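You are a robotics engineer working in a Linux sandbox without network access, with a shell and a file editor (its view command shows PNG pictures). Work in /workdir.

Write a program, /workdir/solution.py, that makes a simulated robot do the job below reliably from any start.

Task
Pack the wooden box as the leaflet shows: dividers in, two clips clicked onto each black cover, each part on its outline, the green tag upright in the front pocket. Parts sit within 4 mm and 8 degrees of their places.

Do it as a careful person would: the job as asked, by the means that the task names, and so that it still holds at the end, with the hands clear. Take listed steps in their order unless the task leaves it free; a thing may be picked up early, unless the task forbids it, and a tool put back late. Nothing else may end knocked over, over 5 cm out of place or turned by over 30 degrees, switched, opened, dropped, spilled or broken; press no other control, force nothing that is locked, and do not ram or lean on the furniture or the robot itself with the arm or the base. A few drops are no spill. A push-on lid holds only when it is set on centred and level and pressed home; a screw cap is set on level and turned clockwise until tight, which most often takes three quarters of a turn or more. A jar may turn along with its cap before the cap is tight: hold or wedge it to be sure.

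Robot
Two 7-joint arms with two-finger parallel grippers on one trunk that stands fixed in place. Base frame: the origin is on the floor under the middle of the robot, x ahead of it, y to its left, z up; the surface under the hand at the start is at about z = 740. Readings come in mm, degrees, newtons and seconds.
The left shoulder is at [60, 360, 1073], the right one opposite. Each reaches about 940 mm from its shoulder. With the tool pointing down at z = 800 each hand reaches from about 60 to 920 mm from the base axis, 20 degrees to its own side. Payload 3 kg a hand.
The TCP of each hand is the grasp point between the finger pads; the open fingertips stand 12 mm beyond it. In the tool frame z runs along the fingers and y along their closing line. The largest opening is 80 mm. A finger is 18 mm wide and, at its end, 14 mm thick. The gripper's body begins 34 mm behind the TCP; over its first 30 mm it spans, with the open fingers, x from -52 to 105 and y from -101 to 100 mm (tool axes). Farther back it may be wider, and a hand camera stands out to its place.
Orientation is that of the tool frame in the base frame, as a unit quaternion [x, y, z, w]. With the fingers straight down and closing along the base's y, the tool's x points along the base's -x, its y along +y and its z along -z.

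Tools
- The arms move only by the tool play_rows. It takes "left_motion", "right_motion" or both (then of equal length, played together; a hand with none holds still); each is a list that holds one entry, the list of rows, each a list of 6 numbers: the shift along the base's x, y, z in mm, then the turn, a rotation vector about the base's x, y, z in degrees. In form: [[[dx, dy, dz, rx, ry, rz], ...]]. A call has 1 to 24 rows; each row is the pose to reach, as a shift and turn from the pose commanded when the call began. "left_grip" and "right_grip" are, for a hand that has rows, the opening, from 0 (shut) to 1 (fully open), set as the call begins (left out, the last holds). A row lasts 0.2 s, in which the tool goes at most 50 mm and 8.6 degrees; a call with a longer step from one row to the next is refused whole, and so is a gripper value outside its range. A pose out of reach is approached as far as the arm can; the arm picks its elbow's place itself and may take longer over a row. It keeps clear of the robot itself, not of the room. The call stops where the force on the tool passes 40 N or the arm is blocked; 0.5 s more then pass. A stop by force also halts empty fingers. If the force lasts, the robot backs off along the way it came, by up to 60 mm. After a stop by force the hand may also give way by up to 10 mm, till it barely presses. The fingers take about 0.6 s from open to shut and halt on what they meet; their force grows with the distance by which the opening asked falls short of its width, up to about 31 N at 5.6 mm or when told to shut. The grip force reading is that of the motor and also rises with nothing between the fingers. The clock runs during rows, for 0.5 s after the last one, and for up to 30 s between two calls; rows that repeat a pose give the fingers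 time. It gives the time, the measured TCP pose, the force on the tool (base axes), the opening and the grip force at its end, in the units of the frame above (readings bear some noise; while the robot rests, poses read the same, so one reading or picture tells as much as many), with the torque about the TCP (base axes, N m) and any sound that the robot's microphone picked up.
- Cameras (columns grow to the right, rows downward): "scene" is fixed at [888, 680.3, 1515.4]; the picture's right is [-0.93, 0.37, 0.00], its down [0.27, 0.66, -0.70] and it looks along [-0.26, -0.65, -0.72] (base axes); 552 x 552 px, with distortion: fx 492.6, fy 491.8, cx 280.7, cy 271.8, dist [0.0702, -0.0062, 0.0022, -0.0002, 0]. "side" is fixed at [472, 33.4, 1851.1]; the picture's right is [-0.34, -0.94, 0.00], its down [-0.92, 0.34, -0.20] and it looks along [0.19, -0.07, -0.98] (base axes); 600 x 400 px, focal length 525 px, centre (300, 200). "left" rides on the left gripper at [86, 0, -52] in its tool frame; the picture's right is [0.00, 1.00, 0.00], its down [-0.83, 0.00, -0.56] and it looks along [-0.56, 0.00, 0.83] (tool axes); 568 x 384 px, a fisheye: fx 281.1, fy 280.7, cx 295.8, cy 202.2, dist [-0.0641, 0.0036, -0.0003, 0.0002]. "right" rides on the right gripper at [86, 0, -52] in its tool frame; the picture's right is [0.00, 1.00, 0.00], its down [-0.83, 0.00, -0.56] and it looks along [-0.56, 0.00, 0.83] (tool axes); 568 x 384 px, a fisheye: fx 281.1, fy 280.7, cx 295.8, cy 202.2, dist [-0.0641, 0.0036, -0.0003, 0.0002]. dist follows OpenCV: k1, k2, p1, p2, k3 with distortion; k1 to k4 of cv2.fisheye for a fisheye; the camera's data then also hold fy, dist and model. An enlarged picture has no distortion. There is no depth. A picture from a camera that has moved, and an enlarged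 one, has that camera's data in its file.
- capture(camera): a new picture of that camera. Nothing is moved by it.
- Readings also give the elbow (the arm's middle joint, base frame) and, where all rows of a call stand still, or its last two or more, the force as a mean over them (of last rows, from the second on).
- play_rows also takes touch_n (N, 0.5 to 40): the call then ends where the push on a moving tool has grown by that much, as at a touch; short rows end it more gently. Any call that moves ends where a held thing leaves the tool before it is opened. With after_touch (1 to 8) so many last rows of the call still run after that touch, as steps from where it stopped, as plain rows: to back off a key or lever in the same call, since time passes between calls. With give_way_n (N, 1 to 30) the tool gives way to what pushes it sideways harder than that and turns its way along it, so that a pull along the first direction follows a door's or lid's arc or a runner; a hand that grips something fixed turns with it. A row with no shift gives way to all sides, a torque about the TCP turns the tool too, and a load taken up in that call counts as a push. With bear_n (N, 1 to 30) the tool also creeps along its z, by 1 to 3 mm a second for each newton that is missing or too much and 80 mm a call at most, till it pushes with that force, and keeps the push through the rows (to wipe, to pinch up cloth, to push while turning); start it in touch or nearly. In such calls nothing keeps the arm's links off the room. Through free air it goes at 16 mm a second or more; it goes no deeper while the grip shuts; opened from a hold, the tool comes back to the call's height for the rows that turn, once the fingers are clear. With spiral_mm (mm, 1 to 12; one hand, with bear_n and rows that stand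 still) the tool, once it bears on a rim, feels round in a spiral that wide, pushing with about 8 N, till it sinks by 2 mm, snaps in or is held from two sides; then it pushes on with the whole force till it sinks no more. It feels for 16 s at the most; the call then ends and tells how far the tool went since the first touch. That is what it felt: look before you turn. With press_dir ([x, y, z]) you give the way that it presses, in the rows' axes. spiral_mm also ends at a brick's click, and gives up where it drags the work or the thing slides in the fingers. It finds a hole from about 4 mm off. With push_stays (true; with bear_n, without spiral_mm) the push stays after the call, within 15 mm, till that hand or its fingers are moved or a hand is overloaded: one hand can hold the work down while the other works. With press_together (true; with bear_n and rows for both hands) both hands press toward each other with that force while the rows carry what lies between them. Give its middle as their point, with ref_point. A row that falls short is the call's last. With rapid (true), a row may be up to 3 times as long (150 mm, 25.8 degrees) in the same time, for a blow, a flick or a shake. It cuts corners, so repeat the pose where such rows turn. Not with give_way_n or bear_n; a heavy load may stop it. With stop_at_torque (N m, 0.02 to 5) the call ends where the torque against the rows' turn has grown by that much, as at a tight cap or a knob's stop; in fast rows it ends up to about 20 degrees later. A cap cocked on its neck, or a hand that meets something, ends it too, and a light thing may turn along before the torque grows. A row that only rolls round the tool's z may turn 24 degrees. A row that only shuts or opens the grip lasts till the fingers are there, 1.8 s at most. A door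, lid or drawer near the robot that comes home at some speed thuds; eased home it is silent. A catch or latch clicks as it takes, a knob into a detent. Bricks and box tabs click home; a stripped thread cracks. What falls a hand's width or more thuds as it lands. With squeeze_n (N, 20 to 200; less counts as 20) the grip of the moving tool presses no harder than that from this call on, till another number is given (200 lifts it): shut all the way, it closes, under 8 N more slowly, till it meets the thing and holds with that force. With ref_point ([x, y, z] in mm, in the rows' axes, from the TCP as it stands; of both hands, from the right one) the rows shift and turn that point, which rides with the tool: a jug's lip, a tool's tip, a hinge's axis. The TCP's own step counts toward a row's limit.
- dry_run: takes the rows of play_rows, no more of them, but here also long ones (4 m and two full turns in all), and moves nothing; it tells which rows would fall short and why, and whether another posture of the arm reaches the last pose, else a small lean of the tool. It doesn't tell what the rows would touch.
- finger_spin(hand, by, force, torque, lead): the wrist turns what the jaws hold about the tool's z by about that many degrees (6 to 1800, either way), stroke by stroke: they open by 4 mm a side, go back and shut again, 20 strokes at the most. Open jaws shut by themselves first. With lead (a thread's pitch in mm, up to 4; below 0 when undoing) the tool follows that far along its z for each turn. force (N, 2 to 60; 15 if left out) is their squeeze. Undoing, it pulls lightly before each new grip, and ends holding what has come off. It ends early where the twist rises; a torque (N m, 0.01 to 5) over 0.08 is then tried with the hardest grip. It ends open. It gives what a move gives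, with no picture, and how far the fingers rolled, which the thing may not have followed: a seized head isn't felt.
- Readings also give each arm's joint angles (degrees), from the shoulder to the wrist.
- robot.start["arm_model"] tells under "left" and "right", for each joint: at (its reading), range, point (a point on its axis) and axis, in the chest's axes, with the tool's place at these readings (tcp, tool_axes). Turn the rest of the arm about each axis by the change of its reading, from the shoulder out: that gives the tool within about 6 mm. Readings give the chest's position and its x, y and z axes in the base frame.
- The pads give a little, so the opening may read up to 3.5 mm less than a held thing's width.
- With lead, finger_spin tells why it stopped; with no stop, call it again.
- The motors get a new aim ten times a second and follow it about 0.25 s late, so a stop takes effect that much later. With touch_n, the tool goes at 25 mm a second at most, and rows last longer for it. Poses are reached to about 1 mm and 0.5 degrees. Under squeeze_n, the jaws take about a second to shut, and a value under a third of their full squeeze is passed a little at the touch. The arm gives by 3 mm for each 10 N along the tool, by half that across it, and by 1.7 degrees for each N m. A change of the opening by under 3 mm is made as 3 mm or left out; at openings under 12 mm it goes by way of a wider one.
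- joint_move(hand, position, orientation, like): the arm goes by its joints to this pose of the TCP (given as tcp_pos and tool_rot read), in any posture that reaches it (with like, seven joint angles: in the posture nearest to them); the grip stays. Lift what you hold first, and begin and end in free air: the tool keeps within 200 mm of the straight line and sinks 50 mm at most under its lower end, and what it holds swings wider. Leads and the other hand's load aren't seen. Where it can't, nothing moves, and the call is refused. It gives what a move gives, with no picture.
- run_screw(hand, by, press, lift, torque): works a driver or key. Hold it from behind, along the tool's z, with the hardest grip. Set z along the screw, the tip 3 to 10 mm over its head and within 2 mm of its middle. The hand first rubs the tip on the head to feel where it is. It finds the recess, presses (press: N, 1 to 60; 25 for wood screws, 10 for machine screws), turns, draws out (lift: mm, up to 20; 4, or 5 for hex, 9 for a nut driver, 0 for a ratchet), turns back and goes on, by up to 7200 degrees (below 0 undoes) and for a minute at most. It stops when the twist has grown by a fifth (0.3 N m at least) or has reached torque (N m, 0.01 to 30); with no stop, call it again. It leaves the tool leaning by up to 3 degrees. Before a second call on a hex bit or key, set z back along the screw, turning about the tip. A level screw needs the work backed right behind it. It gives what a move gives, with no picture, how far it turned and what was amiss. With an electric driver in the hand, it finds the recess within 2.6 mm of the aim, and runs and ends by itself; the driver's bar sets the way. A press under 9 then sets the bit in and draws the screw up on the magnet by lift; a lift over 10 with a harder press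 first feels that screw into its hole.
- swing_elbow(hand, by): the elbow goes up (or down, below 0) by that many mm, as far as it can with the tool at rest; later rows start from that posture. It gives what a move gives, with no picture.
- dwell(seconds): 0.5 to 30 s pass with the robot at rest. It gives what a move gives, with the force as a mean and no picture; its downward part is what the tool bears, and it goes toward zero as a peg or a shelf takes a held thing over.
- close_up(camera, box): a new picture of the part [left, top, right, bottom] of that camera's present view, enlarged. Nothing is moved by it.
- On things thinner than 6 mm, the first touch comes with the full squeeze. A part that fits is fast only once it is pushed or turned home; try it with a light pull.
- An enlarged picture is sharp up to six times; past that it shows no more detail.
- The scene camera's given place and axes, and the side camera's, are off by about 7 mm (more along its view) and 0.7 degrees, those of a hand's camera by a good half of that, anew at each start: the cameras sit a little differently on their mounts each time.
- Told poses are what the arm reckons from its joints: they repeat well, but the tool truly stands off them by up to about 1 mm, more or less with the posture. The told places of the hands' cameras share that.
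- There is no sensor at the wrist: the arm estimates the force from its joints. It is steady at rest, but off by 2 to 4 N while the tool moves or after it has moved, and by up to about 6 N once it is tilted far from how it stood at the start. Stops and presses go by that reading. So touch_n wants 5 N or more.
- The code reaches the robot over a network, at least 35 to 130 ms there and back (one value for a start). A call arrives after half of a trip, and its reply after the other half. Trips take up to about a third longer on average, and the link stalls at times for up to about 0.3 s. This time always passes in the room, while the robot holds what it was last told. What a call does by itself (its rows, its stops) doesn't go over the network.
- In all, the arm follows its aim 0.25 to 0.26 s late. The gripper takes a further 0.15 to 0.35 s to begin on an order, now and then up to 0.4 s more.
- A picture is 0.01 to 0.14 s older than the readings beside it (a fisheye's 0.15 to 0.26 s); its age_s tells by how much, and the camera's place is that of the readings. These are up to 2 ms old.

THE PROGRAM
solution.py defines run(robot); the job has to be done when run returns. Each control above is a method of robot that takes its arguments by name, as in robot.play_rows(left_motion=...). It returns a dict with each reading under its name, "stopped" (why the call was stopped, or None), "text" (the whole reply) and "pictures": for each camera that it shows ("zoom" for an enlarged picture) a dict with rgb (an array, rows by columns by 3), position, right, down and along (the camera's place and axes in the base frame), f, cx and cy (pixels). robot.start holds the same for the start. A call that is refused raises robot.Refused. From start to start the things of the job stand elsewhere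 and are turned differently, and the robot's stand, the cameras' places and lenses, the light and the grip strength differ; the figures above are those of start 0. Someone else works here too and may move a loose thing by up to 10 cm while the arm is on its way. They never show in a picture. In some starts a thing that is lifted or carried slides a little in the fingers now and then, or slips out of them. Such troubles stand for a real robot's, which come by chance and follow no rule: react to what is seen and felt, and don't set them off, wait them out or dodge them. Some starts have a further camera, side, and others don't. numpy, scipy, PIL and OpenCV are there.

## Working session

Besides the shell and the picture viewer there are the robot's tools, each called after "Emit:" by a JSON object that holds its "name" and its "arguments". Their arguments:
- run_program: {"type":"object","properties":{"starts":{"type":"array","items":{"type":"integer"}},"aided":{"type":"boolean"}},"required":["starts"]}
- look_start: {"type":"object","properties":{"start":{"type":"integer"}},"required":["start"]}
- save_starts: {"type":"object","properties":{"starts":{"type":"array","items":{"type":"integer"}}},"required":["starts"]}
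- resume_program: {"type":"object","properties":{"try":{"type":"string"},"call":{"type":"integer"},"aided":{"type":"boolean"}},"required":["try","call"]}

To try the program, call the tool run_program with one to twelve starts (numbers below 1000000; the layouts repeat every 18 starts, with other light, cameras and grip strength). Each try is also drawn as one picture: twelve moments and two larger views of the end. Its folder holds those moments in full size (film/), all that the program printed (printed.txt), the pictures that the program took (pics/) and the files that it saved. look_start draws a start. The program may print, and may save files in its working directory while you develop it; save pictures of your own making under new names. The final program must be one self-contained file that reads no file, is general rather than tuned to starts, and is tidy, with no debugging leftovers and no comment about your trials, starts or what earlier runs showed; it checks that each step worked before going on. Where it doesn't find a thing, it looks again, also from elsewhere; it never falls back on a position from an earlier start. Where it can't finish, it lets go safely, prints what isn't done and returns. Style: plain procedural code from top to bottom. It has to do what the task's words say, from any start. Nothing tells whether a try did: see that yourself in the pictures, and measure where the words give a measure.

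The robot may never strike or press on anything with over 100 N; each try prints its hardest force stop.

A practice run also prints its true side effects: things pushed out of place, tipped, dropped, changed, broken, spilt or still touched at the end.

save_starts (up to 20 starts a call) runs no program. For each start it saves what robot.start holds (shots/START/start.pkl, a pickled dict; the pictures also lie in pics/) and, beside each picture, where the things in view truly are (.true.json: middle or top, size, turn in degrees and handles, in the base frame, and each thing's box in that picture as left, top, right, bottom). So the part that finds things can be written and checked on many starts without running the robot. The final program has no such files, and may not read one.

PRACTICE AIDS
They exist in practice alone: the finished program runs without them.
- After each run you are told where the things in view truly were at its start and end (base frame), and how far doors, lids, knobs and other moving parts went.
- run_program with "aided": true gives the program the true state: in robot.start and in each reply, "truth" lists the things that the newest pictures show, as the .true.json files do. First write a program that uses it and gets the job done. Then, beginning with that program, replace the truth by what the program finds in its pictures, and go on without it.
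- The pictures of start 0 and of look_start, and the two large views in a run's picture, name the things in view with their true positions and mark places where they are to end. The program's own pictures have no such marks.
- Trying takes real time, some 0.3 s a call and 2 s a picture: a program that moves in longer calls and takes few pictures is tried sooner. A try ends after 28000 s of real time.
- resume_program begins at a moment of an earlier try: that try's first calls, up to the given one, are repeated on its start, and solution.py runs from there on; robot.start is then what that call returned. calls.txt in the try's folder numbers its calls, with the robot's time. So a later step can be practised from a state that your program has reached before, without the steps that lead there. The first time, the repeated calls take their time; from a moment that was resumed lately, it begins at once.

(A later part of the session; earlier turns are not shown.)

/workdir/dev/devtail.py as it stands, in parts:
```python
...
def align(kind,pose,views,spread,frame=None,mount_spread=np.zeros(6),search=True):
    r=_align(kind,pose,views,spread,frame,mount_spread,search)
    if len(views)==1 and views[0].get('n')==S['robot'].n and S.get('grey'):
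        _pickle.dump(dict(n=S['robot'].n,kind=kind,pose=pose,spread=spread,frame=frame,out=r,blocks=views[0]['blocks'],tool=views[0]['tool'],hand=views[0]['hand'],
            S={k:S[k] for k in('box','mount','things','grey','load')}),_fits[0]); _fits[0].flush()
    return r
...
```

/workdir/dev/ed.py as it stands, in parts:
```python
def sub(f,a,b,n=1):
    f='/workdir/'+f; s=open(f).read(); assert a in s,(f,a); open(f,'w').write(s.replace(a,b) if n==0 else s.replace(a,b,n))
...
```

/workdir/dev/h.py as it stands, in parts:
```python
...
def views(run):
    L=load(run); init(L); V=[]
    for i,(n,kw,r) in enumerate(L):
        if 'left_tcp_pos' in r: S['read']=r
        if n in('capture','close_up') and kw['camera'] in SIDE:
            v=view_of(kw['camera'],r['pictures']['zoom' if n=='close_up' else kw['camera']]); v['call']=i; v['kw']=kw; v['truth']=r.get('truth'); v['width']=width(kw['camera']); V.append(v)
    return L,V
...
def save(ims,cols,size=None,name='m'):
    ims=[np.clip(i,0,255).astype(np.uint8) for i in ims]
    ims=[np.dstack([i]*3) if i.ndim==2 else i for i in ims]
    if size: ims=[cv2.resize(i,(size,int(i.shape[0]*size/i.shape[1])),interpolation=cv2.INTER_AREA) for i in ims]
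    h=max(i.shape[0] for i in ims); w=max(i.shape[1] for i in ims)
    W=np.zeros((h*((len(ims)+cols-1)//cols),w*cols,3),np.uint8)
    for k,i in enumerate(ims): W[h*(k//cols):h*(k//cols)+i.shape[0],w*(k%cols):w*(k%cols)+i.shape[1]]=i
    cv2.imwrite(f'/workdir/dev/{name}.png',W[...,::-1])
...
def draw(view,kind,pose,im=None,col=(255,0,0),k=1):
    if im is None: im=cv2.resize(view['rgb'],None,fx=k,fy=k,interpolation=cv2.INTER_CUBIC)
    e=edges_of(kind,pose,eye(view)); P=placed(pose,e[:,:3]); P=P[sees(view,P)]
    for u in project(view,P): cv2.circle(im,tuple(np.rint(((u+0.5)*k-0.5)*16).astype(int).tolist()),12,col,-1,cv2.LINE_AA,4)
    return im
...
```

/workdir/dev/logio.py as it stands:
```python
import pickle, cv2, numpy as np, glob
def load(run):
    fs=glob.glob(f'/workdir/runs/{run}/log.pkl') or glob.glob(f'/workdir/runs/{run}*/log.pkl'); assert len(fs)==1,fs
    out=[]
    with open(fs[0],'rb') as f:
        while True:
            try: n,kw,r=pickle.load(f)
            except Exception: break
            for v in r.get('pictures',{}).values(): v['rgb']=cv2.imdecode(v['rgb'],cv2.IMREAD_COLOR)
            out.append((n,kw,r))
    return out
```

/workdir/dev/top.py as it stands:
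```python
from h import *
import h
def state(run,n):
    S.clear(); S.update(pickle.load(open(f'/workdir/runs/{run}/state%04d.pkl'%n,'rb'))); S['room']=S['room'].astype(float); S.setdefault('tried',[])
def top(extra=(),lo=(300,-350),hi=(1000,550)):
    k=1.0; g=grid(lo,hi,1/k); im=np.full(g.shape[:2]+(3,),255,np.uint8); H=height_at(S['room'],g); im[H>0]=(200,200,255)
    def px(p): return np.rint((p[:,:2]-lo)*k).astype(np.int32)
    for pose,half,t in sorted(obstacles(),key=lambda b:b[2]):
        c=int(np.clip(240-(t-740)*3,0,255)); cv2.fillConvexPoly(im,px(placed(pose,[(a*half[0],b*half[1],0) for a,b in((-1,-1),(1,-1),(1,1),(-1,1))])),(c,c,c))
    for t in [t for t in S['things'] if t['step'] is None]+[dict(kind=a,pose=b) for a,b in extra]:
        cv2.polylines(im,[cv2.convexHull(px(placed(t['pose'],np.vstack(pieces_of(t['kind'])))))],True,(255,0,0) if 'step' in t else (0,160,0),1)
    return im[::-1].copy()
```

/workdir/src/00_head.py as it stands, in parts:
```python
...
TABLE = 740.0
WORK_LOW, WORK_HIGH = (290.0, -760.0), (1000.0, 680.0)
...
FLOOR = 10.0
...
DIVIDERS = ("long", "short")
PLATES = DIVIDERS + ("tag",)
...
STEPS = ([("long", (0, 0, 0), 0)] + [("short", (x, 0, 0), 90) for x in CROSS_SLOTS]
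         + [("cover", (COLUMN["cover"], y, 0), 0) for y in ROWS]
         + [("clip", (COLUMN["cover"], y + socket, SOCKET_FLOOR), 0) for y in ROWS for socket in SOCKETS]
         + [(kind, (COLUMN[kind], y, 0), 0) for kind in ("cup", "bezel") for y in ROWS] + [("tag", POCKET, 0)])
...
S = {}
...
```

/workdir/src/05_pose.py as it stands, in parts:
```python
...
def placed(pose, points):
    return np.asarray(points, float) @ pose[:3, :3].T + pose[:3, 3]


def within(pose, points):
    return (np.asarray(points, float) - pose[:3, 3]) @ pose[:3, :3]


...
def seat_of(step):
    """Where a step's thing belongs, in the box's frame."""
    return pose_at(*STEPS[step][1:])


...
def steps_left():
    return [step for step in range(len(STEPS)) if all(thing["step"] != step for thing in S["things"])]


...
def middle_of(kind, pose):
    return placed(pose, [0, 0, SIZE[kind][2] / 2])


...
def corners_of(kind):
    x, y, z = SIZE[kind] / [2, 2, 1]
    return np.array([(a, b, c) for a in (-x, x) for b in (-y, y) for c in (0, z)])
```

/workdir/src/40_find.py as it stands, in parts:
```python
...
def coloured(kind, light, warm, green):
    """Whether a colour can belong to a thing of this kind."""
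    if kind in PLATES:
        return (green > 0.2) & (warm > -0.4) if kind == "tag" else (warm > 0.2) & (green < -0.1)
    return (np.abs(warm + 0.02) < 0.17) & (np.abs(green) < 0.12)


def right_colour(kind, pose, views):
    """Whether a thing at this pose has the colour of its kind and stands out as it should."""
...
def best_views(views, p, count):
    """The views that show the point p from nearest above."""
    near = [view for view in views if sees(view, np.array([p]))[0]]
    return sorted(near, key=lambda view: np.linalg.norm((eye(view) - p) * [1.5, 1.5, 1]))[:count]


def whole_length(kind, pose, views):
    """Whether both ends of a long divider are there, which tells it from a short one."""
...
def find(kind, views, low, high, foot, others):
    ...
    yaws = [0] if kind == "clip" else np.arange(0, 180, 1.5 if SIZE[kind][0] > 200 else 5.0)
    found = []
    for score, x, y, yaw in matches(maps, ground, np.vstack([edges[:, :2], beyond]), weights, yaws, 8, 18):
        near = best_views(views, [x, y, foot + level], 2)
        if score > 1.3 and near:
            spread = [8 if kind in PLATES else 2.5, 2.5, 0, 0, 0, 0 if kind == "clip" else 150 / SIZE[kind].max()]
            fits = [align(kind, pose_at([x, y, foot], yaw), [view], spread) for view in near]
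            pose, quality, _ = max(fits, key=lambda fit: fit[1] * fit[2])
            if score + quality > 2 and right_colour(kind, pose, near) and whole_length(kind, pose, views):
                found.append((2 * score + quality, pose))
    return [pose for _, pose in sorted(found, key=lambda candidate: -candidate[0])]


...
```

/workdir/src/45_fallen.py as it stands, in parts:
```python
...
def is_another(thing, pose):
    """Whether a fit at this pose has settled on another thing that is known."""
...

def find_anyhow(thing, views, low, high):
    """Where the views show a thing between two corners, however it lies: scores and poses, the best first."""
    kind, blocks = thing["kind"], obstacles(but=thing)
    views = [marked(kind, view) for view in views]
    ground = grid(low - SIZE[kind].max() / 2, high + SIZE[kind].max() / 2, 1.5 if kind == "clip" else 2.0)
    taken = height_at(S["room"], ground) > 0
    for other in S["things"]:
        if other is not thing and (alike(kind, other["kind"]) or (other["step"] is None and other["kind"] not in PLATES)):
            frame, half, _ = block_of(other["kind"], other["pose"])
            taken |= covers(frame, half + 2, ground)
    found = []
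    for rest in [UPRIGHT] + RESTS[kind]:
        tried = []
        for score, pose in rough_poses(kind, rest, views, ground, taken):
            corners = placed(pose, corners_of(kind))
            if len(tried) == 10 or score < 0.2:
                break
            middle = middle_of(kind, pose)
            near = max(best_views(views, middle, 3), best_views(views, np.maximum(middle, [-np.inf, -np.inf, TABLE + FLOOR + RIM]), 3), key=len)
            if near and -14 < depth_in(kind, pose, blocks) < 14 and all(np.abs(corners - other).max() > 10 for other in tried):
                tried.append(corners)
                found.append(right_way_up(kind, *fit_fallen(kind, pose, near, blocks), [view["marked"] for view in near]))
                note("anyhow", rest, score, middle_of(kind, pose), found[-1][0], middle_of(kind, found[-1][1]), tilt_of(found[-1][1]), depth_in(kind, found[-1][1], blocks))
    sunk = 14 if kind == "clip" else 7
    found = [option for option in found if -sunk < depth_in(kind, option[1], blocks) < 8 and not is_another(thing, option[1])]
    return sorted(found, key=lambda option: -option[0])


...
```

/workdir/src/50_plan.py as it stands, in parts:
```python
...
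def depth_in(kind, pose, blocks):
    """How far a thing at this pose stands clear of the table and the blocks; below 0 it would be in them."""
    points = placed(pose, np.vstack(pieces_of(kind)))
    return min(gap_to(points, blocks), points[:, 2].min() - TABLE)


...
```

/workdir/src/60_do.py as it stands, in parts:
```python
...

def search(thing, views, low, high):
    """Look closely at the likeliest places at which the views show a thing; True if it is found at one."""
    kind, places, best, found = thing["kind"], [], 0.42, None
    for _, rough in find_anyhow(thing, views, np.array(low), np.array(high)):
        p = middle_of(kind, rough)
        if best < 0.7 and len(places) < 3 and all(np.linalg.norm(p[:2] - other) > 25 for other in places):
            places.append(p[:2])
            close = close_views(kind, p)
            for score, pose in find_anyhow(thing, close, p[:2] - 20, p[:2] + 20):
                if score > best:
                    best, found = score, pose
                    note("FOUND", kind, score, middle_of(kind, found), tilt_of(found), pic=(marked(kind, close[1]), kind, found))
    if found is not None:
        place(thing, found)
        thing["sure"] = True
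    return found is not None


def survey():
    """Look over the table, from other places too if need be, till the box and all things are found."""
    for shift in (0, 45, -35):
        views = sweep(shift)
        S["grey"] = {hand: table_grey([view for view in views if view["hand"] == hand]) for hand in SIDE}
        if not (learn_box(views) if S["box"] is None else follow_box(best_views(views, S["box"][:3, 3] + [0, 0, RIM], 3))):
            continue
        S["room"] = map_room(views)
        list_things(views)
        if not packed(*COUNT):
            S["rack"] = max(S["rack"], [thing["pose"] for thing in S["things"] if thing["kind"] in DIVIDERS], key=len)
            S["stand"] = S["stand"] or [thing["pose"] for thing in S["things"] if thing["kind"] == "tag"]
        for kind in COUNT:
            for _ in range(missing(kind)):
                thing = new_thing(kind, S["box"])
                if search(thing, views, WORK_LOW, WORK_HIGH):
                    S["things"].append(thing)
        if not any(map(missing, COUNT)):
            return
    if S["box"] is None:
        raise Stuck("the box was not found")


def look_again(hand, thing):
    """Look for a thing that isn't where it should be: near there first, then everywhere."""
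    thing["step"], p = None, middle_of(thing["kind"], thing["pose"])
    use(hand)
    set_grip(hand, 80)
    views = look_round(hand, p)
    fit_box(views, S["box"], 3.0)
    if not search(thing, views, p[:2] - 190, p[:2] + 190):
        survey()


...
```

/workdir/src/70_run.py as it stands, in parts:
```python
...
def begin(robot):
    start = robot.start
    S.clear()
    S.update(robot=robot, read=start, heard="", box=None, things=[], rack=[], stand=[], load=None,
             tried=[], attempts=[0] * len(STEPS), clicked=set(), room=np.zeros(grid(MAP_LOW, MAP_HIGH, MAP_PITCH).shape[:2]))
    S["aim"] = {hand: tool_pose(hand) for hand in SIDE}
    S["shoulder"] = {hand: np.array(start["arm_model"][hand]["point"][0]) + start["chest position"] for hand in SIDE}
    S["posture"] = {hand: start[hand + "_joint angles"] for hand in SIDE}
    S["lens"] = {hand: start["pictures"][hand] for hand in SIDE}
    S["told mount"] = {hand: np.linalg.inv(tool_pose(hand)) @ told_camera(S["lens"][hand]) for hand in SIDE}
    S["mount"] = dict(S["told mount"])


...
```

```bash
cd /workdir && cat dev/devtail.py dev/h.py dev/arms.py dev/lg.py; grep -n "things" runs/024_start1/notes.txt | cut -c1-600; cat runs/024_start1/printed.txt | head -20; python dev/lg.py 024_start1 74 86 left
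```

```text
# ---- dev only
_out=[None]; _RESUME=None
def note(*a,pic=None,quiet=False):
    def f(v):
        if isinstance(v,np.ndarray): return '['+' '.join('%.1f'%x for x in v.ravel())+']'
        if isinstance(v,(float,np.floating)): return '%.2f'%v
        return str(v)
    n=getattr(S.get('robot'),'n',0)
    line='#%d '%n+' '.join(f(v) for v in a)
    if _out[0] is None: _out[0]=open('notes.txt','w')
    _out[0].write(line+'\n'); _out[0].flush()
    if pic:
        view,kind,pose=pic; im=view['rgb'].copy(); e=edges_of(kind,pose,eye(view)); P=placed(pose,e[:,:3]); P=P[sees(view,P)]
        for u in project(view,P): cv2.circle(im,tuple(np.rint(u*16).astype(int).tolist()),14,(255,0,0),-1,cv2.LINE_AA,4)
        cv2.putText(im,line[:70],(2,26),0,0.45,(255,255,0)); cv2.imwrite('o%04d_%s.jpg'%(n,a[0].replace(' ','')),im[...,::-1])
def _snap():
    d={k:v for k,v in S.items() if k not in('robot','lens')}
    d['read']={k:v for k,v in S['read'].items() if k!='pictures'}; d['room']=d['room'].astype(np.float16)
    _pickle.dump(d,open('state%04d.pkl'%S['robot'].n,'wb'))
_pack=pack
def pack(step):
    _snap(); return _pack(step)
_align=align
def align(kind,pose,views,spread,frame=None,mount_spread=np.zeros(6),search=True):
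    r=_align(kind,pose,views,spread,frame,mount_spread,search)
    if len(views)==1 and views[0].get('n')==S['robot'].n and S.get('grey'):
        _pickle.dump(dict(n=S['robot'].n,kind=kind,pose=pose,spread=spread,frame=frame,out=r,blocks=views[0]['blocks'],tool=views[0]['tool'],hand=views[0]['hand'],
            S={k:S[k] for k in('box','mount','things','grey','load')}),_fits[0]); _fits[0].flush()
    return r
_view_of=view_of
def view_of(hand,picture): return dict(_view_of(hand,picture),n=S['robot'].n)
_run=run; _fits=[None]; _begin=begin; _survey=survey
def begin(robot):
    if not _RESUME: return _begin(robot)
    S.clear(); S.update(_pickle.load(open(_RESUME[0],'rb'))); S['room']=S['room'].astype(float); S['robot']=robot
    S['lens']=_pickle.load(open(_RESUME[1],'rb')); S['skip']=True; S.setdefault('tried',[])
    S.setdefault('posture',{h:_pickle.load(open(_RESUME[1].replace('lens','log'),'rb'))[2][h+'_joint angles'] for h in SIDE})
def survey(*a):
    if not S.pop('skip',None): return _survey(*a)
def run(robot):
    _out[0]=None; _fits[0]=open('fits.pkl','wb')
    robot=Rec(robot)
    try: _run(robot)
    except RuntimeError as e: print(e)
    finally:
        _snap(); _pickle.dump(S['lens'],open('lens.pkl','wb'))
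import sys,glob,time
sys.path.insert(0,'/workdir/dev')
from logio import load
import numpy as np
np.set_printoptions(precision=2,suppress=True,linewidth=200)
for f in sorted(glob.glob('/workdir/src/*.py')): exec(compile(open(f).read(),f,'exec'))
def init(L):
    st=L[0][2]
    S.clear()
    S.update(read=st,aim={},heard='',box=None,things=[],rack=[],stand=[],load=None,lens={h:st['pictures'][h] for h in SIDE},shoulder={h:np.array(st['arm_model'][h]['point'][0])+st['chest position'] for h in SIDE})
    S['told mount']={h:np.linalg.inv(tool_pose(h))@told_camera(st['pictures'][h]) for h in SIDE}
    S['mount']={h:m.copy() for h,m in S['told mount'].items()}
def views(run):
    L=load(run); init(L); V=[]
    for i,(n,kw,r) in enumerate(L):
        if 'left_tcp_pos' in r: S['read']=r
        if n in('capture','close_up') and kw['camera'] in SIDE:
            v=view_of(kw['camera'],r['pictures']['zoom' if n=='close_up' else kw['camera']]); v['call']=i; v['kw']=kw; v['truth']=r.get('truth'); v['width']=width(kw['camera']); V.append(v)
    return L,V
def truth(run):
    import json
    s=int(run.split('start')[1])%18; T={}
    for f in glob.glob(f'/workdir/shots/{s}/pics/*.true.json'):
        for t in json.load(open(f))['things']: T[(t['name'],tuple(t['centre']))]=t
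    return list(T.values())
def save(ims,cols,size=None,name='m'):
    ims=[np.clip(i,0,255).astype(np.uint8) for i in ims]
    ims=[np.dstack([i]*3) if i.ndim==2 else i for i in ims]
    if size: ims=[cv2.resize(i,(size,int(i.shape[0]*size/i.shape[1])),interpolation=cv2.INTER_AREA) for i in ims]
    h=max(i.shape[0] for i in ims); w=max(i.shape[1] for i in ims)
    W=np.zeros((h*((len(ims)+cols-1)//cols),w*cols,3),np.uint8)
    for k,i in enumerate(ims): W[h*(k//cols):h*(k//cols)+i.shape[0],w*(k%cols):w*(k%cols)+i.shape[1]]=i
    cv2.imwrite(f'/workdir/dev/{name}.png',W[...,::-1])
RUNS=['012_start%d'%s for s in(1,2,3,4,5,6,8,11,14,16)]

def draw(view,kind,pose,im=None,col=(255,0,0),k=1):
    if im is None: im=cv2.resize(view['rgb'],None,fx=k,fy=k,interpolation=cv2.INTER_CUBIC)
    e=edges_of(kind,pose,eye(view)); P=placed(pose,e[:,:3]); P=P[sees(view,P)]
    for u in project(view,P): cv2.circle(im,tuple(np.rint(((u+0.5)*k-0.5)*16).astype(int).tolist()),12,col,-1,cv2.LINE_AA,4)
    return im
def crop(view,im,p,span,k=1,size=300):
    u=project(view,p)*k; r=view['f']*span/2/np.linalg.norm(eye(view)-p)*k
    M=np.array([[2*r/size,0,u[0]-r],[0,2*r/size,u[1]-r]])
    return cv2.warpAffine(im,M,(size,size),flags=cv2.INTER_LINEAR|cv2.WARP_INVERSE_MAP)
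NAMES={'wooden set box':'box','long divider':'long','short divider':'short','green lot tag':'tag','black trim cover':'cover','grey pull cup':'cup','silver switch bezel':'bezel','white cover clip':'clip'}
def tpose(t):
    k=NAMES.get(t['name'])
    if k=='box': return pose_at([*t['centre'][:2],750],t['yaw'])@pose_at([0,4.5,0])
    return pose_at([*t['centre'][:2],t['foot_top_z'][0]],t['yaw'])
def six(P): return np.r_[P[:3,3],Rotation.from_matrix(P[:3,:3]).as_rotvec(degrees=True)]
def plot(curves,w=1400,h=380,step=1):
    im=np.full((h,w,3),255,np.uint8); X=np.concatenate([c[0] for c in curves]); Y=np.concatenate([c[1] for c in curves])
    fx=lambda x:(x-X.min())/(np.ptp(X))*(w-40)+20; fy=lambda y:h-25-(y-Y.min())/np.ptp(Y)*(h-35)
    for t in np.arange(np.ceil(X.min()),X.max(),step):
        cv2.line(im,(int(fx(t)),0),(int(fx(t)),h-20),(220,220,220)); cv2.putText(im,'%g'%t,(int(fx(t))-8,h-5),0,0.35,(0,0,0))
    cols=[(200,0,0),(0,150,0),(0,0,220),(200,120,0),(150,0,150),(0,150,150),(0,0,0)]
    for k,(x,y) in enumerate(curves): cv2.polylines(im,[np.c_[fx(x),fy(y)].astype(np.int32)],False,cols[k%7],1,cv2.LINE_AA)
    return im
import pickle
note=lambda *a,**k:None
def fits(run,kinds=None):
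    L=load(run); init(L); out=[]; f=open(f'/workdir/runs/{run}/fits.pkl','rb')
    while True:
        try: d=pickle.load(f)
        except EOFError: break
        if kinds and d['kind'] not in kinds: continue
        n,kw,r=L[d['n']]
        if n not in('capture','close_up'): continue
        pic=r['pictures']['zoom' if n=='close_up' else kw['camera']]
        d['view']=dict(pic,hand=d['hand'],tool=d['tool'],blocks=d['blocks'],colour=pic['rgb'].astype(np.float32)); d['run']=run; out.append(d)
    return out
def refit(d,pose=None,spread=None,search=True):
    S.update(d['S']); S['mount']=dict(S['mount'])
    return align(d['kind'],d['pose'] if pose is None else pose,[d['view']],d['spread'] if spread is None else spread,d['frame'],search=search)
def rect(d,pose,z,half=(30,56),pitch=0.2):
    S.update(d['S']); g=grid(-np.array(half),half,pitch); v=d['view']
    im=sample(v['colour'],project(v,placed(pose,np.dstack([g,np.full(g.shape[:2],z)]))))
    im=np.ascontiguousarray((255*(im/255)**0.7).astype(np.uint8))
    e=edges_of(d['kind'],pose,eye(v)); e=e[np.abs(e[:,2]-z)<1.1]
    for u in (e[:,:2]+half)/pitch: cv2.circle(im,tuple(np.rint(u*16).astype(int).tolist()),14,(255,0,0),-1,cv2.LINE_AA,4)
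    return im
def fits_t(run,kinds=None):
    """fits with the true pose of the nearest thing of that kind"""
    F=fits(run,kinds); L=load(run)
    for d in F:
        T=[t for t in (L[d['n']][2].get('truth') or []) if NAMES.get(t['name'])==d['kind']]
        if T:
            t=min(T,key=lambda t:np.linalg.norm(np.array(t['centre'][:2])-d['out'][0][:2,3])); d['t']=t; d['true']=tpose(t)
    return [d for d in F if 'true' in d]
def err(d,pose):
    """error of the thing's middle in the tool's x,y and base z; yaw"""
    k=d['kind']; mid=placed(pose,[0,0,SIZE[k][2]/2]) if k!='box' else pose[:3,3]; tm=np.array(d['t']['centre']) if k!='box' else d['true'][:3,3]
    e=mid-tm; return np.r_[e@d['tool'][:3,:2],e[2],wrap(yaw_of(pose)-d['t']['yaw'],180) if k!='clip' else 0]
import pickle,glob,numpy as np,os,sys
from scipy.spatial.transform import Rotation
from scipy.spatial.distance import cdist
np.set_printoptions(precision=0,suppress=True,linewidth=220)
def light(d):
    f=d+'/light.pkl'
    if os.path.exists(f): return pickle.load(open(f,'rb'))
    out=[]
    with open(d+'/log.pkl','rb') as g:
        while True:
            try: n,kw,r=pickle.load(g)
            except Exception: break
            r.pop('pictures',None); out.append((n,kw,r))
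    pickle.dump(out,open(f,'wb')); return out
def chain(r,h,sh):
    t=np.array(r[h+'_tcp_pos']); R=Rotation.from_quat(r[h+'_tool_rot']).as_matrix(); w=t-207*R[:,2]; e=np.array(r[h+'_elbow'])
    return np.linspace(e,w,12),np.linspace(w,t,8)
if __name__=='__main__':
  for d in sorted(glob.glob('/workdir/runs/%s*'%sys.argv[1])):
    L=light(d); last=-9; print(d[14:],len(L))
    k=0
    for i,(n,kw,r) in enumerate(L):
        if 'left_tcp_pos' not in r: continue
        a,b=chain(r,'left',0),chain(r,'right',0)
        if 'other arm' in r.get('text','') or (r.get('stopped') and 'orce' in r['stopped'] and r['left_tcp_pos'][2]>880 and r['right_tcp_pos'][2]>880):
            if i-last>3 and k<5: k+=1; print('  ',i,'L',np.array(r['left_tcp_pos']),np.array(r['left_elbow']),'R',np.array(r['right_tcp_pos']),np.array(r['right_elbow']),np.array([cdist(p,q).min() for p in a for q in b]),(r.get('stopped') or 'short')[:20])
            last=i
import sys; sys.path.insert(0,'/workdir/dev')
from logio import load
import numpy as np
from scipy.spatial.transform import Rotation
np.set_printoptions(precision=1,suppress=True,linewidth=220)
L=load(sys.argv[1]); a,b=int(sys.argv[2]),int(sys.argv[3]); h=sys.argv[4]
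for i in range(a,min(b+1,len(L))):
    n,kw,r=L[i]
    if h+'_tcp_pos' not in r: print(i,n,r.get('refused','')); continue
    rows=kw.get(h+'_motion',[[[0]*6]])[0]
    e=Rotation.from_matrix(Rotation.from_quat(r[h+'_tool_rot']).as_matrix()@np.diag([-1.,1,-1])).as_euler('ZYX',degrees=True)
    print(i,'%.1f'%r['clock'],len(rows),np.array(rows[-1][:3]),{k[:7]:round(v,2) for k,v in kw.items() if 'motion' not in k and not isinstance(v,(str,list))} or '',np.array(r[h+'_tcp_pos']),e,'F',np.array(r[h+'_contact_force']),'w',r[h+'_width'],r.get('heard',''),(r['stopped'] or '')[:30])
3:#46 things [('long', 694, 230, 0), ('short', 694, 275, 0), ('short', 676, 316, 0), ('tag', 784, 406, 90), ('cover', 754, -252, 85), ('cover', 586, -234, 84), ('bezel', 647, -422, 5), ('bezel', 804, -328, 88), ('cup', 615, -317, 89), ('cup', 487, -338, 46), ('clip', 461, 294, 0), ('clip', 666, 391, 0), ('clip', 705, 435, 0), ('clip', 535, 380, 0)]
dividers done
74 close_up 
75 201.8 2 [0. 0. 0.] {'left_gr': 1.0} [718.6 270.8 956.6] [54.6  0.   0.2] F [-0.1  0.1 -0.6] w 79.9  
76 207.3 24 [ 62.1 -14.4   0. ]  [780.2 256.8 956.9] [-109.7    0.1   -0.1] F [ 0.8 -0.2  0.4] w 79.9  
77 211.7 19 [  24.9   -5.8 -123.7]  [805.4 250.7 833.2] [-175.5    0.    -0.2] F [ 0.   0.  -0.2] w 79.9  
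78 213.0 2 [0. 0. 0.] {'left_gr': 0.72} [805.3 250.7 833.2] [-175.5    0.    -0.2] F [-0.1 -0.1 -0.2] w 58.1  
79 214.2 3 [  0.    0.  -29.5]  [805.5 250.8 804.3] [-175.5    0.    -0.2] F [ 0.1 -1.1  1.5] w 58.1  
80 215.3 3 [  0.   0. -20.]  [811.  251.7 801.2] [-175.8    1.    -1.2] F [ 8.   0.1 22.9] w 58.1  
81 216.5 4 [ -5.8  -0.6 -17.7]  [813.5 253.3 802.2] [-175.7    0.9   -1.3] F [ 1.1 -2.5  5.3] w 57.8  stopped in row 4 (left hand): 
82 217.9 4 [ -8.3  -2.2 -18.7]  [812.2 252.8 801.8] [-175.8    0.9   -0.5] F [12.   2.  29.6] w 58.3  
83 218.9 4 [ -7.   -1.7 -18.3]  [813.6 254.3 800.8] [-176.     1.2   -1.7] F [ 0.5 -1.9  5. ] w 57.8  stopped in row 3 (left hand): 
84 220.6 19 [ -8.4  -3.2 -33.8] {'touch_n': 8} [814.7 254.  800.6] [-175.9    1.1   -1. ] F [ 3.  -0.1  4. ] w 58.1  stopped in row 5 (left hand): 
85 222.8 24 [ -6.2  -1.9 -22. ] {'touch_n': 8} [814.3 253.8 800.7] [-175.9    0.8   -0.8] F [2.1 0.9 3. ] w 58.1  stopped in row 9 (left hand): 
86 223.8 2 [0. 0. 0.] {'left_gr': 0.72} [813.4 254.  801.3] [-175.4    0.6   -0.5] F [1.7 0.3 3.2] w 58.1  
```

```bash
cd /workdir && for s in 3 7; do echo "== $s"; grep "FOUND\|truth\|INJECT\|== job\|== drag\|things" runs/024_start$s/notes.txt | cut -c1-170 | head -48; done
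```

```text
== 3
#47 things [('long', 743, 180, 0), ('short', 745, 270, 0), ('short', 745, 225, 0), ('tag', 834, 355, 92), ('cover', 711, -266, 90), ('cover', 580, -286, 120), ('bezel', 5
#47 == job long left 0 0 0 [742.6 180.3] [729.4 -43.0] True False 9.96
#57 INJECT long 7 18
#76 FOUND long 0.72 [734.3 131.6 742.0] 90.00
#76   truth True long [734.0 132.0 742.0] err [0.3 -0.4 0.0] tilt 90 90.00 box [175.1 4.4 -8.0]
#76 == drag long left [-78.2 -0.0 0.0] [602.1 150.0 756.0] [-206.4 49.8 -8.0]
#105 FOUND long 0.84 [525.4 161.2 742.0] 90.00
#105   truth True long [525.0 161.0 742.0] err [0.4 0.2 0.0] tilt 90 90.00 box [196.8 212.7 -8.0]
#105 == job long right 14 0 0 [520.9 138.6] [744.8 179.6] False True 75.56
#146 == job long left 0 0 0 [744.8 179.6] [727.4 -46.5] True False 9.77
#171 == job short left 0 0 0 [745.1 269.8] [724.9 -94.0] True False 10.04
#181 INJECT short 5 14
#200 FOUND short 0.71 [737.5 127.6 763.0] 10.20
#200   truth True short [737.0 128.0 763.0] err [0.5 -0.4 0.0] tilt 10 10.20 box [173.9 -1.4 13.0]
#200 == job short left 0 0 0 [745.2 225.1] [724.7 -94.0] True False 7.65
#210 INJECT short 3 13
#229 FOUND short 0.52 [738.7 139.1 755.6] 90.00
#239 FOUND short 0.56 [753.1 157.8 763.0] 0.00
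#239   truth True short [741.0 142.0 753.0] err [12.1 15.8 10.0] tilt 118 0.00 box [205.1 -15.2 13.0]
#239 == job short left 0 0 30 [753.1 157.8] [724.8 -94.2] True False 85.75
#267 FOUND short 0.52 [757.8 158.3 763.0] 0.00
#277 FOUND short 0.53 [742.0 158.1 769.0] 0.00
#277   truth True short [741.0 142.0 753.0] err [1.0 16.1 16.0] tilt 118 0.00 box [204.8 -3.6 19.0]
#277 == job short left 0 0 30 [742.0 158.1] [725.1 -94.1] True False 64.84
#305 FOUND short 0.51 [738.2 138.9 755.8] 90.00
#315 FOUND short 0.51 [712.3 156.8 763.0] 0.00
#315   truth True short [741.0 142.0 753.0] err [-28.7 14.8 10.0] tilt 118 0.00 box [202.1 25.5 13.0]
#315 == drag short left [-93.0 -0.0 0.0] [637.6 133.0 798.1] [-240.6 -42.1 11.0]
#357 FOUND short 0.51 [717.4 -36.8 824.1] 18.85
#370 FOUND short 0.58 [662.3 133.4 748.0] 90.00
#370   truth True short [662.0 132.0 746.0] err [0.3 1.4 2.0] tilt 90 90.00 box [180.0 71.0 -2.0]
#370 == job short left 0 0 0 [712.3 156.8] [724.2 -97.2] True False 12.42
#398 FOUND short 0.63 [718.4 -45.3 801.8] 2.72
#422   truth True short [662.0 132.0 746.0] err [56.4 -177.3 55.8] tilt 90 2.72 box [3.5 8.3 51.8]
#422 == job short right 0 0 0 [719.5 -45.3] [724.7 -97.0] True False 7.56
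#454 FOUND short 0.44 [718.2 -56.5 815.3] 20.74
#465 FOUND short 0.49 [719.9 -20.7 815.8] 19.91
#476 FOUND short 0.53 [713.9 -69.7 812.4] 31.51
#476   truth True short [662.0 132.0 746.0] err [51.9 -201.7 66.4] tilt 90 31.51 box [-21.0 11.5 62.4]
#476 == job short right 0 0 0 [725.9 -70.2] [724.3 -97.1] True False 23.07
#503 FOUND short 0.51 [715.6 -53.6 824.1] 20.77
#514 FOUND short 0.56 [716.7 -45.1 807.3] 7.19
#527   truth True short [662.0 132.0 746.0] err [54.7 -177.1 61.3] tilt 90 7.19 box [3.9 10.2 57.3]
#527 == job short right 0 0 0 [719.6 -45.2] [724.7 -97.3] True False 8.90
#571 FOUND short 0.46 [716.0 -70.3 814.8] 25.24
#582 FOUND short 0.51 [713.7 -68.5 813.1] 31.98
#582   truth True short [662.0 132.0 746.0] err [51.7 -200.5 67.1] tilt 90 31.98 box [-19.6 11.8 63.1]
#582 == job short right 0 0 0 [725.9 -69.1] [724.4 -97.4] True False 23.41
== 7
#47 things [('long', 694, 230, 0), ('short', 694, 275, 0), ('short', 677, 316, 0), ('tag', 785, 406, 91), ('cover', 571, -250, 91), ('cover', 768, -236, 91), ('bezel', 55
#57 FOUND clip 0.94 [550.8 331.0 752.0] 0.00
#57   truth True clip [550.0 331.0 752.0] err [0.8 -0.0 0.0] tilt 0 0.00 box [-343.6 -184.3 2.0]
#57 == job long left 0 0 0 [694.1 230.3] [711.0 -24.6] True False 7.81
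#68 INJECT long 11 18
#87 FOUND long 0.85 [708.6 82.5 790.6] 74.15
#87   truth True long [709.0 83.0 790.0] err [-0.4 -0.5 0.6] tilt 80 74.15 box [-106.8 -9.6 40.6]
#87 == job long right 17 0 0 [689.2 71.9] [459.9 123.8] False False 163.48
#130 FOUND long 0.93 [442.0 134.7 742.0] 90.00
#130   truth True long [442.0 135.0 742.0] err [-0.0 -0.3 0.0] tilt 90 90.00 box [-140.1 -279.2 -8.0]
#130 == job long right 14 0 0 [462.1 123.5] [695.0 230.0] False True 70.26
#171 == job long left 0 0 0 [695.0 230.0] [710.1 -25.6] True False 7.71
#197 == job short left 0 0 0 [676.5 315.8] [714.1 23.5] True False 8.03
#209 INJECT short 6 13
#228 FOUND short 0.87 [702.3 172.5 742.0] 90.00
#228   truth True short [702.0 173.0 742.0] err [0.3 -0.5 0.0] tilt 90 90.00 box [-196.0 -21.9 -8.0]
#228 == job short left 0 0 0 [694.2 274.8] [714.0 23.4] True False 5.03
#240 INJECT short 6 12
#259 FOUND short 0.43 [694.0 27.0 791.4] 90.00
#271 FOUND short 0.59 [704.5 -12.6 798.5] 6.57
#284 FOUND short 0.69 [704.8 160.1 767.0] 0.00
#284   truth True short [705.0 160.0 767.0] err [-0.2 0.1 0.0] tilt 0 0.00 box [-183.7 -18.6 17.0]
#284 == drag short left [-94.0 -0.0 0.0] [605.1 169.1 802.0] [1.5 40.4 2.5]
#333   truth False short [706.0 182.0 746.0] err [0.7 22.8 21.0] tilt 90 0.00 box [-229.1 -20.1 17.0]
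#360 things [('tag', 784, 405, 91), ('cover', 571, -251, 91), ('cover', 768, -236, 91), ('bezel', 552, -335, 120), ('bezel', 687, -343, 78), ('cup', 591, -440, 110), ('cu
#371 FOUND short 0.78 [705.9 181.8 746.6] 95.45
#371   truth True short [706.0 182.0 746.0] err [-0.1 -0.2 0.6] tilt 90 95.45 box [-205.4 -19.7 -3.4]
#384 FOUND short 0.70 [706.7 -10.0 794.6] 1.95
#407   truth True short [702.0 172.0 742.0] err [4.7 -182.0 52.6] tilt 90 1.95 box [-14.2 -4.8 44.6]
#407 == job short left 0 0 0 [707.5 -10.0] [714.0 23.4] True False 9.86
#436 FOUND short 0.46 [696.5 169.3 773.5] 94.58
#448 FOUND short 0.52 [699.3 -42.5 814.2] 26.70
#463   truth True short [702.0 172.0 742.0] err [-2.7 -214.5 72.2] tilt 90 26.70 box [18.2 -9.5 64.2]
#463 == job short left 0 0 0 [709.6 -43.2] [713.5 22.9] True False 18.74
#490 FOUND short 0.45 [700.8 -35.1 825.6] 16.59
#503 FOUND short 0.46 [701.5 174.7 763.6] 101.31
#515   truth True short [706.0 182.0 746.0] err [-4.5 -7.3 17.6] tilt 90 101.31 box [-198.2 -23.2 13.6]
#515 == drag short left [-117.8 -0.0 0.0] [701.1 185.6 787.6] [-223.0 13.7 -3.0]
#546 FOUND short 0.68 [504.8 190.9 746.7] 95.79
#566 FOUND short 0.71 [506.1 190.9 748.6] 100.63
#566   truth True short [506.0 191.0 746.0] err [0.1 -0.1 2.6] tilt 90 100.63 box [-201.6 -218.4 -1.4]
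#566 == drag short left [-89.0 -0.0 0.0] [706.1 170.8 763.4] [-70.6 212.6 -0.5]
#613   truth False short [506.0 191.0 746.0] err [129.4 203.5 0.6] tilt 90 95.45 box [-411.5 -103.6 -3.4]
#640 things [('tag', 785, 406, 91), ('cover', 571, -251, 91), ('cover', 768, -236, 91), ('bezel', 552, -335, 120), ('bezel', 688, -343, 78), ('cup', 591, -440, 109), ('cu
#651 FOUND short 0.77 [506.0 190.8 746.7] 96.48
#651   truth True short [506.0 191.0 746.0] err [0.0 -0.2 0.7] tilt 90 96.48 box [-199.3 -218.6 -3.3]
#662 FOUND short 0.70 [706.0 -9.8 796.8] 2.16
#662   truth True short [502.0 181.0 742.0] err [204.0 -190.8 54.8] tilt 90 2.16 box [-13.3 -5.0 46.8]
```

```bash
cd /workdir && grep -h " things \[" runs/02[2-4]_start*/notes.txt | grep long | sed 's/.*things \[//' | awk -F"'tag'" '{print $1}' | tr -d "()',"| awk '{printf "%s %s %s | %d %d | %d %d\n",$2,$3,$4,$6-$2,$7-$3,$10-$2,$11-$3}'
```

```text
694 231 0 | 0 89 | -1 44
694 230 0 | 0 45 | -17 86
692 230 0 | 0 45 | -20 85
745 180 0 | 0 90 | 0 45
694 330 0 | 0 90 | 0 45
693 331 0 | 0 88 | 0 43
745 281 0 | 0 45 | -1 90
711 326 0 | 33 45 | -711 -326
694 230 0 | -1 44 | -20 85
694 131 0 | -1 89 | 0 44
694 130 0 | 0 45 | 0 90
693 180 0 | 0 90 | 1 45
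694 131 0 | 1 89 | 1 44
694 229 0 | -1 46 | 0 90
694 230 0 | 0 45 | -18 86
694 180 0 | -1 89 | 1 44
694 130 0 | -1 89 | 0 45
694 230 0 | 0 90 | 0 44
743 180 0 | 2 90 | 2 45
694 331 0 | 0 89 | 0 44
694 330 0 | 1 90 | 1 45
744 279 0 | 0 91 | 1 46
694 230 0 | 0 45 | -17 86
695 131 0 | 0 89 | 0 44
694 130 0 | 1 90 | 1 45
```

```bash
cd /workdir && cat > dev/t20.py <<'E'
from top import *
run=sys.argv[1]; L,V=views(run); n=int(sys.argv[2]); state(run,n)
V=[v for v in V if v['call']<n and v['kw'].get('box') is None]
ims=[]
for t in S['things']:
    if t['kind'] in DIVIDERS:
        near=best_views(V,placed(t['pose'],[0,0,46]),3)
        print(t['kind'],t['pose'][:3,3],[v['call'] for v in near])
        for k in (2,3,4):
            p,q,s=align(t['kind'],t['pose'],best_views(V,placed(t['pose'],[0,0,46]),k),[8,2.5,0,0,0,0.6]); print('  ',k,p[:3,3],q,s)
        if t['pose'][1,3]>300:
          for v in near: ims.append(draw(v,t['kind'],t['pose'],k=1.3))
save(ims,2)
E
cd dev && python t20.py 024_start1 46
```

```text
long [694.24 230.18 746.  ] [12, 10, 14]
   2 [694.65 230.06 746.  ] 0.8283752916626543 0.6653543307086615
   3 [694.86 230.18 746.  ] 0.7692307692307693 0.6824146981627297
   4 [694.98 230.14 746.  ] 0.7855297157622739 0.7618110236220472
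short [694.19 274.85 746.  ] [12, 10, 14]
   2 [694.73 275.08 746.  ] 0.7385186304603989 0.7244094488188977
   3 [694.76 275.29 746.  ] 0.7801418439716312 0.7401574803149606
   4 [694.83 275.18 746.  ] 0.7749964501251438 0.8051181102362205
short [675.87 315.84 746.  ] [12, 14, 10]
   2 [694.79 320.21 746.  ] 0.6813186813186813 0.7165354330708661
   3 [694.52 320.16 746.  ] 0.7540453074433657 0.8110236220472441
   4 [694.68 319.98 746.  ] 0.7014047478426073 0.8582677165354331
```

```bash
cd /workdir && cat dev/ed.py && cat > /tmp/e1.py <<'E'
import sys; sys.path.insert(0,'/workdir/dev')
from ed import *
sub('40_find.py','''            if score + quality > 2 and right_colour(kind, pose, near) and whole_length(kind, pose, views):
''','''            if kind in PLATES:
                pose = align(kind, pose, best_views(views, [x, y, foot + level], 3), spread)[0]
            if score + quality > 2 and right_colour(kind, pose, near) and whole_length(kind, pose, views):
''')
sub('45_fallen.py','''def find_anyhow(''','''def balanced(kind, pose):
    """Whether a divider at this pose would stand on its edge up on something, with no slot to hold it there."""
    points = placed(pose, corners_of(kind))
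    slots = [S["box"] @ seat_of(step) for step in steps_left() if STEPS[step][0] == kind]
    aloft = kind in DIVIDERS and abs(pose[2, 2]) > 0.7 and points[:, 2].min() > TABLE + FLOOR + 12
    return aloft and all(np.abs(within(slot, points)[:, 1]).max() > 10 for slot in slots)


def find_anyhow(''')
sub('45_fallen.py','''    found = [option for option in found if -sunk < depth_in(kind, option[1], blocks) < 8 and not is_another(thing, option[1])]
    return sorted(found, key=lambda option: -option[0])
''','''    found = [(score - 0.08 * sum(np.linalg.norm(middle_of(kind, pose) - p) < 25 for p in S["empty"]), pose) for score, pose in found
             if -sunk < depth_in(kind, pose, blocks) < 8 and not is_another(thing, pose) and not balanced(kind, pose)]
    return sorted(found, key=lambda option: -option[0])
''')
sub('70_run.py','tried=[], ','tried=[], empty=[], ')
sub('60_do.py','''def search(thing, views, low, high):
    """Look closely at the likeliest places at which the views show a thing; True if it is found at one."""
    kind, places, best, found = thing["kind"], [], 0.42, None
''','''def search(thing, views, low, high, best):
    """Look closely at the likeliest places at which the views show a thing; True if it is found at one with a score over `best`."""
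    kind, places, found = thing["kind"], [], None
''')
sub('60_do.py','search(thing, views, WORK_LOW, WORK_HIGH)','search(thing, views, WORK_LOW, WORK_HIGH, 0.42)')
sub('60_do.py','search(thing, views, p[:2] - 190, p[:2] + 190)','search(thing, views, p[:2] - 190, p[:2] + 190, 0.55)')
E
python /tmp/e1.py; grep -h "FOUND" runs/02[0-4]_start*/notes.txt | head -0; for d in runs/01[6-9]_start* runs/02[0-4]_start*; do grep -h -B1 "  truth True" $d/notes.txt 2>/dev/null; done | grep -v "^--" | paste - - | grep FOUND | grep -v "short\|long" | tr -d '[]' | awk '{e=sqrt($16^2+$17^2+$18^2); if ($4<0.6) print $3,$4,e}' | sort | head -50
```

```text
def sub(f,a,b,n=1):
    f='/workdir/'+f; s=open(f).read(); assert a in s,(f,a); open(f,'w').write(s.replace(a,b) if n==0 else s.replace(a,b,n))
def between(f,a,b,new):
    f='/workdir/'+f; s=open(f).read(); i=s.index(a); j=len(s) if b is None else s.index(b,i+1); open(f,'w').write(s[:i]+new+s[j:])Traceback (most recent call last):
  File "/tmp/e1.py", line 3, in <module>
    sub('40_find.py','''            if score + quality > 2 and right_colour(kind, pose, near) and whole_length(kind, pose, views):
    ~~~^^^^^^^^^^^^^^^^^^^^^^^^^^^^^^^^^^^^^^^^^^^^^^^^^^^^^^^^^^^^^^^^^^^^^^^^^^^^^^^^^^^^^^^^^^^^^^^^^^^^^^^^^^^^^^^^^^^^^^^^^^^
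    ''','''            if kind in PLATES:
    ^^^^^^^^^^^^^^^^^^^^^^^^^^^^^^^^^^^^^
                    pose = align(kind, pose, best_views(views, [x, y, foot + level], 3), spread)[0]
                    ^^^^^^^^^^^^^^^^^^^^^^^^^^^^^^^^^^^^^^^^^^^^^^^^^^^^^^^^^^^^^^^^^^^^^^^^^^^^^^^
                if score + quality > 2 and right_colour(kind, pose, near) and whole_length(kind, pose, views):
                ^^^^^^^^^^^^^^^^^^^^^^^^^^^^^^^^^^^^^^^^^^^^^^^^^^^^^^^^^^^^^^^^^^^^^^^^^^^^^^^^^^^^^^^^^^^^^^
    ''')
    ^^^^
  File "/workdir/dev/ed.py", line 2, in sub
    f='/workdir/'+f; s=open(f).read(); assert a in s,(f,a); open(f,'w').write(s.replace(a,b) if n==0 else s.replace(a,b,n))
                       ~~~~^^^
FileNotFoundError: [Errno 2] No such file or directory: '/workdir/40_find.py'
```

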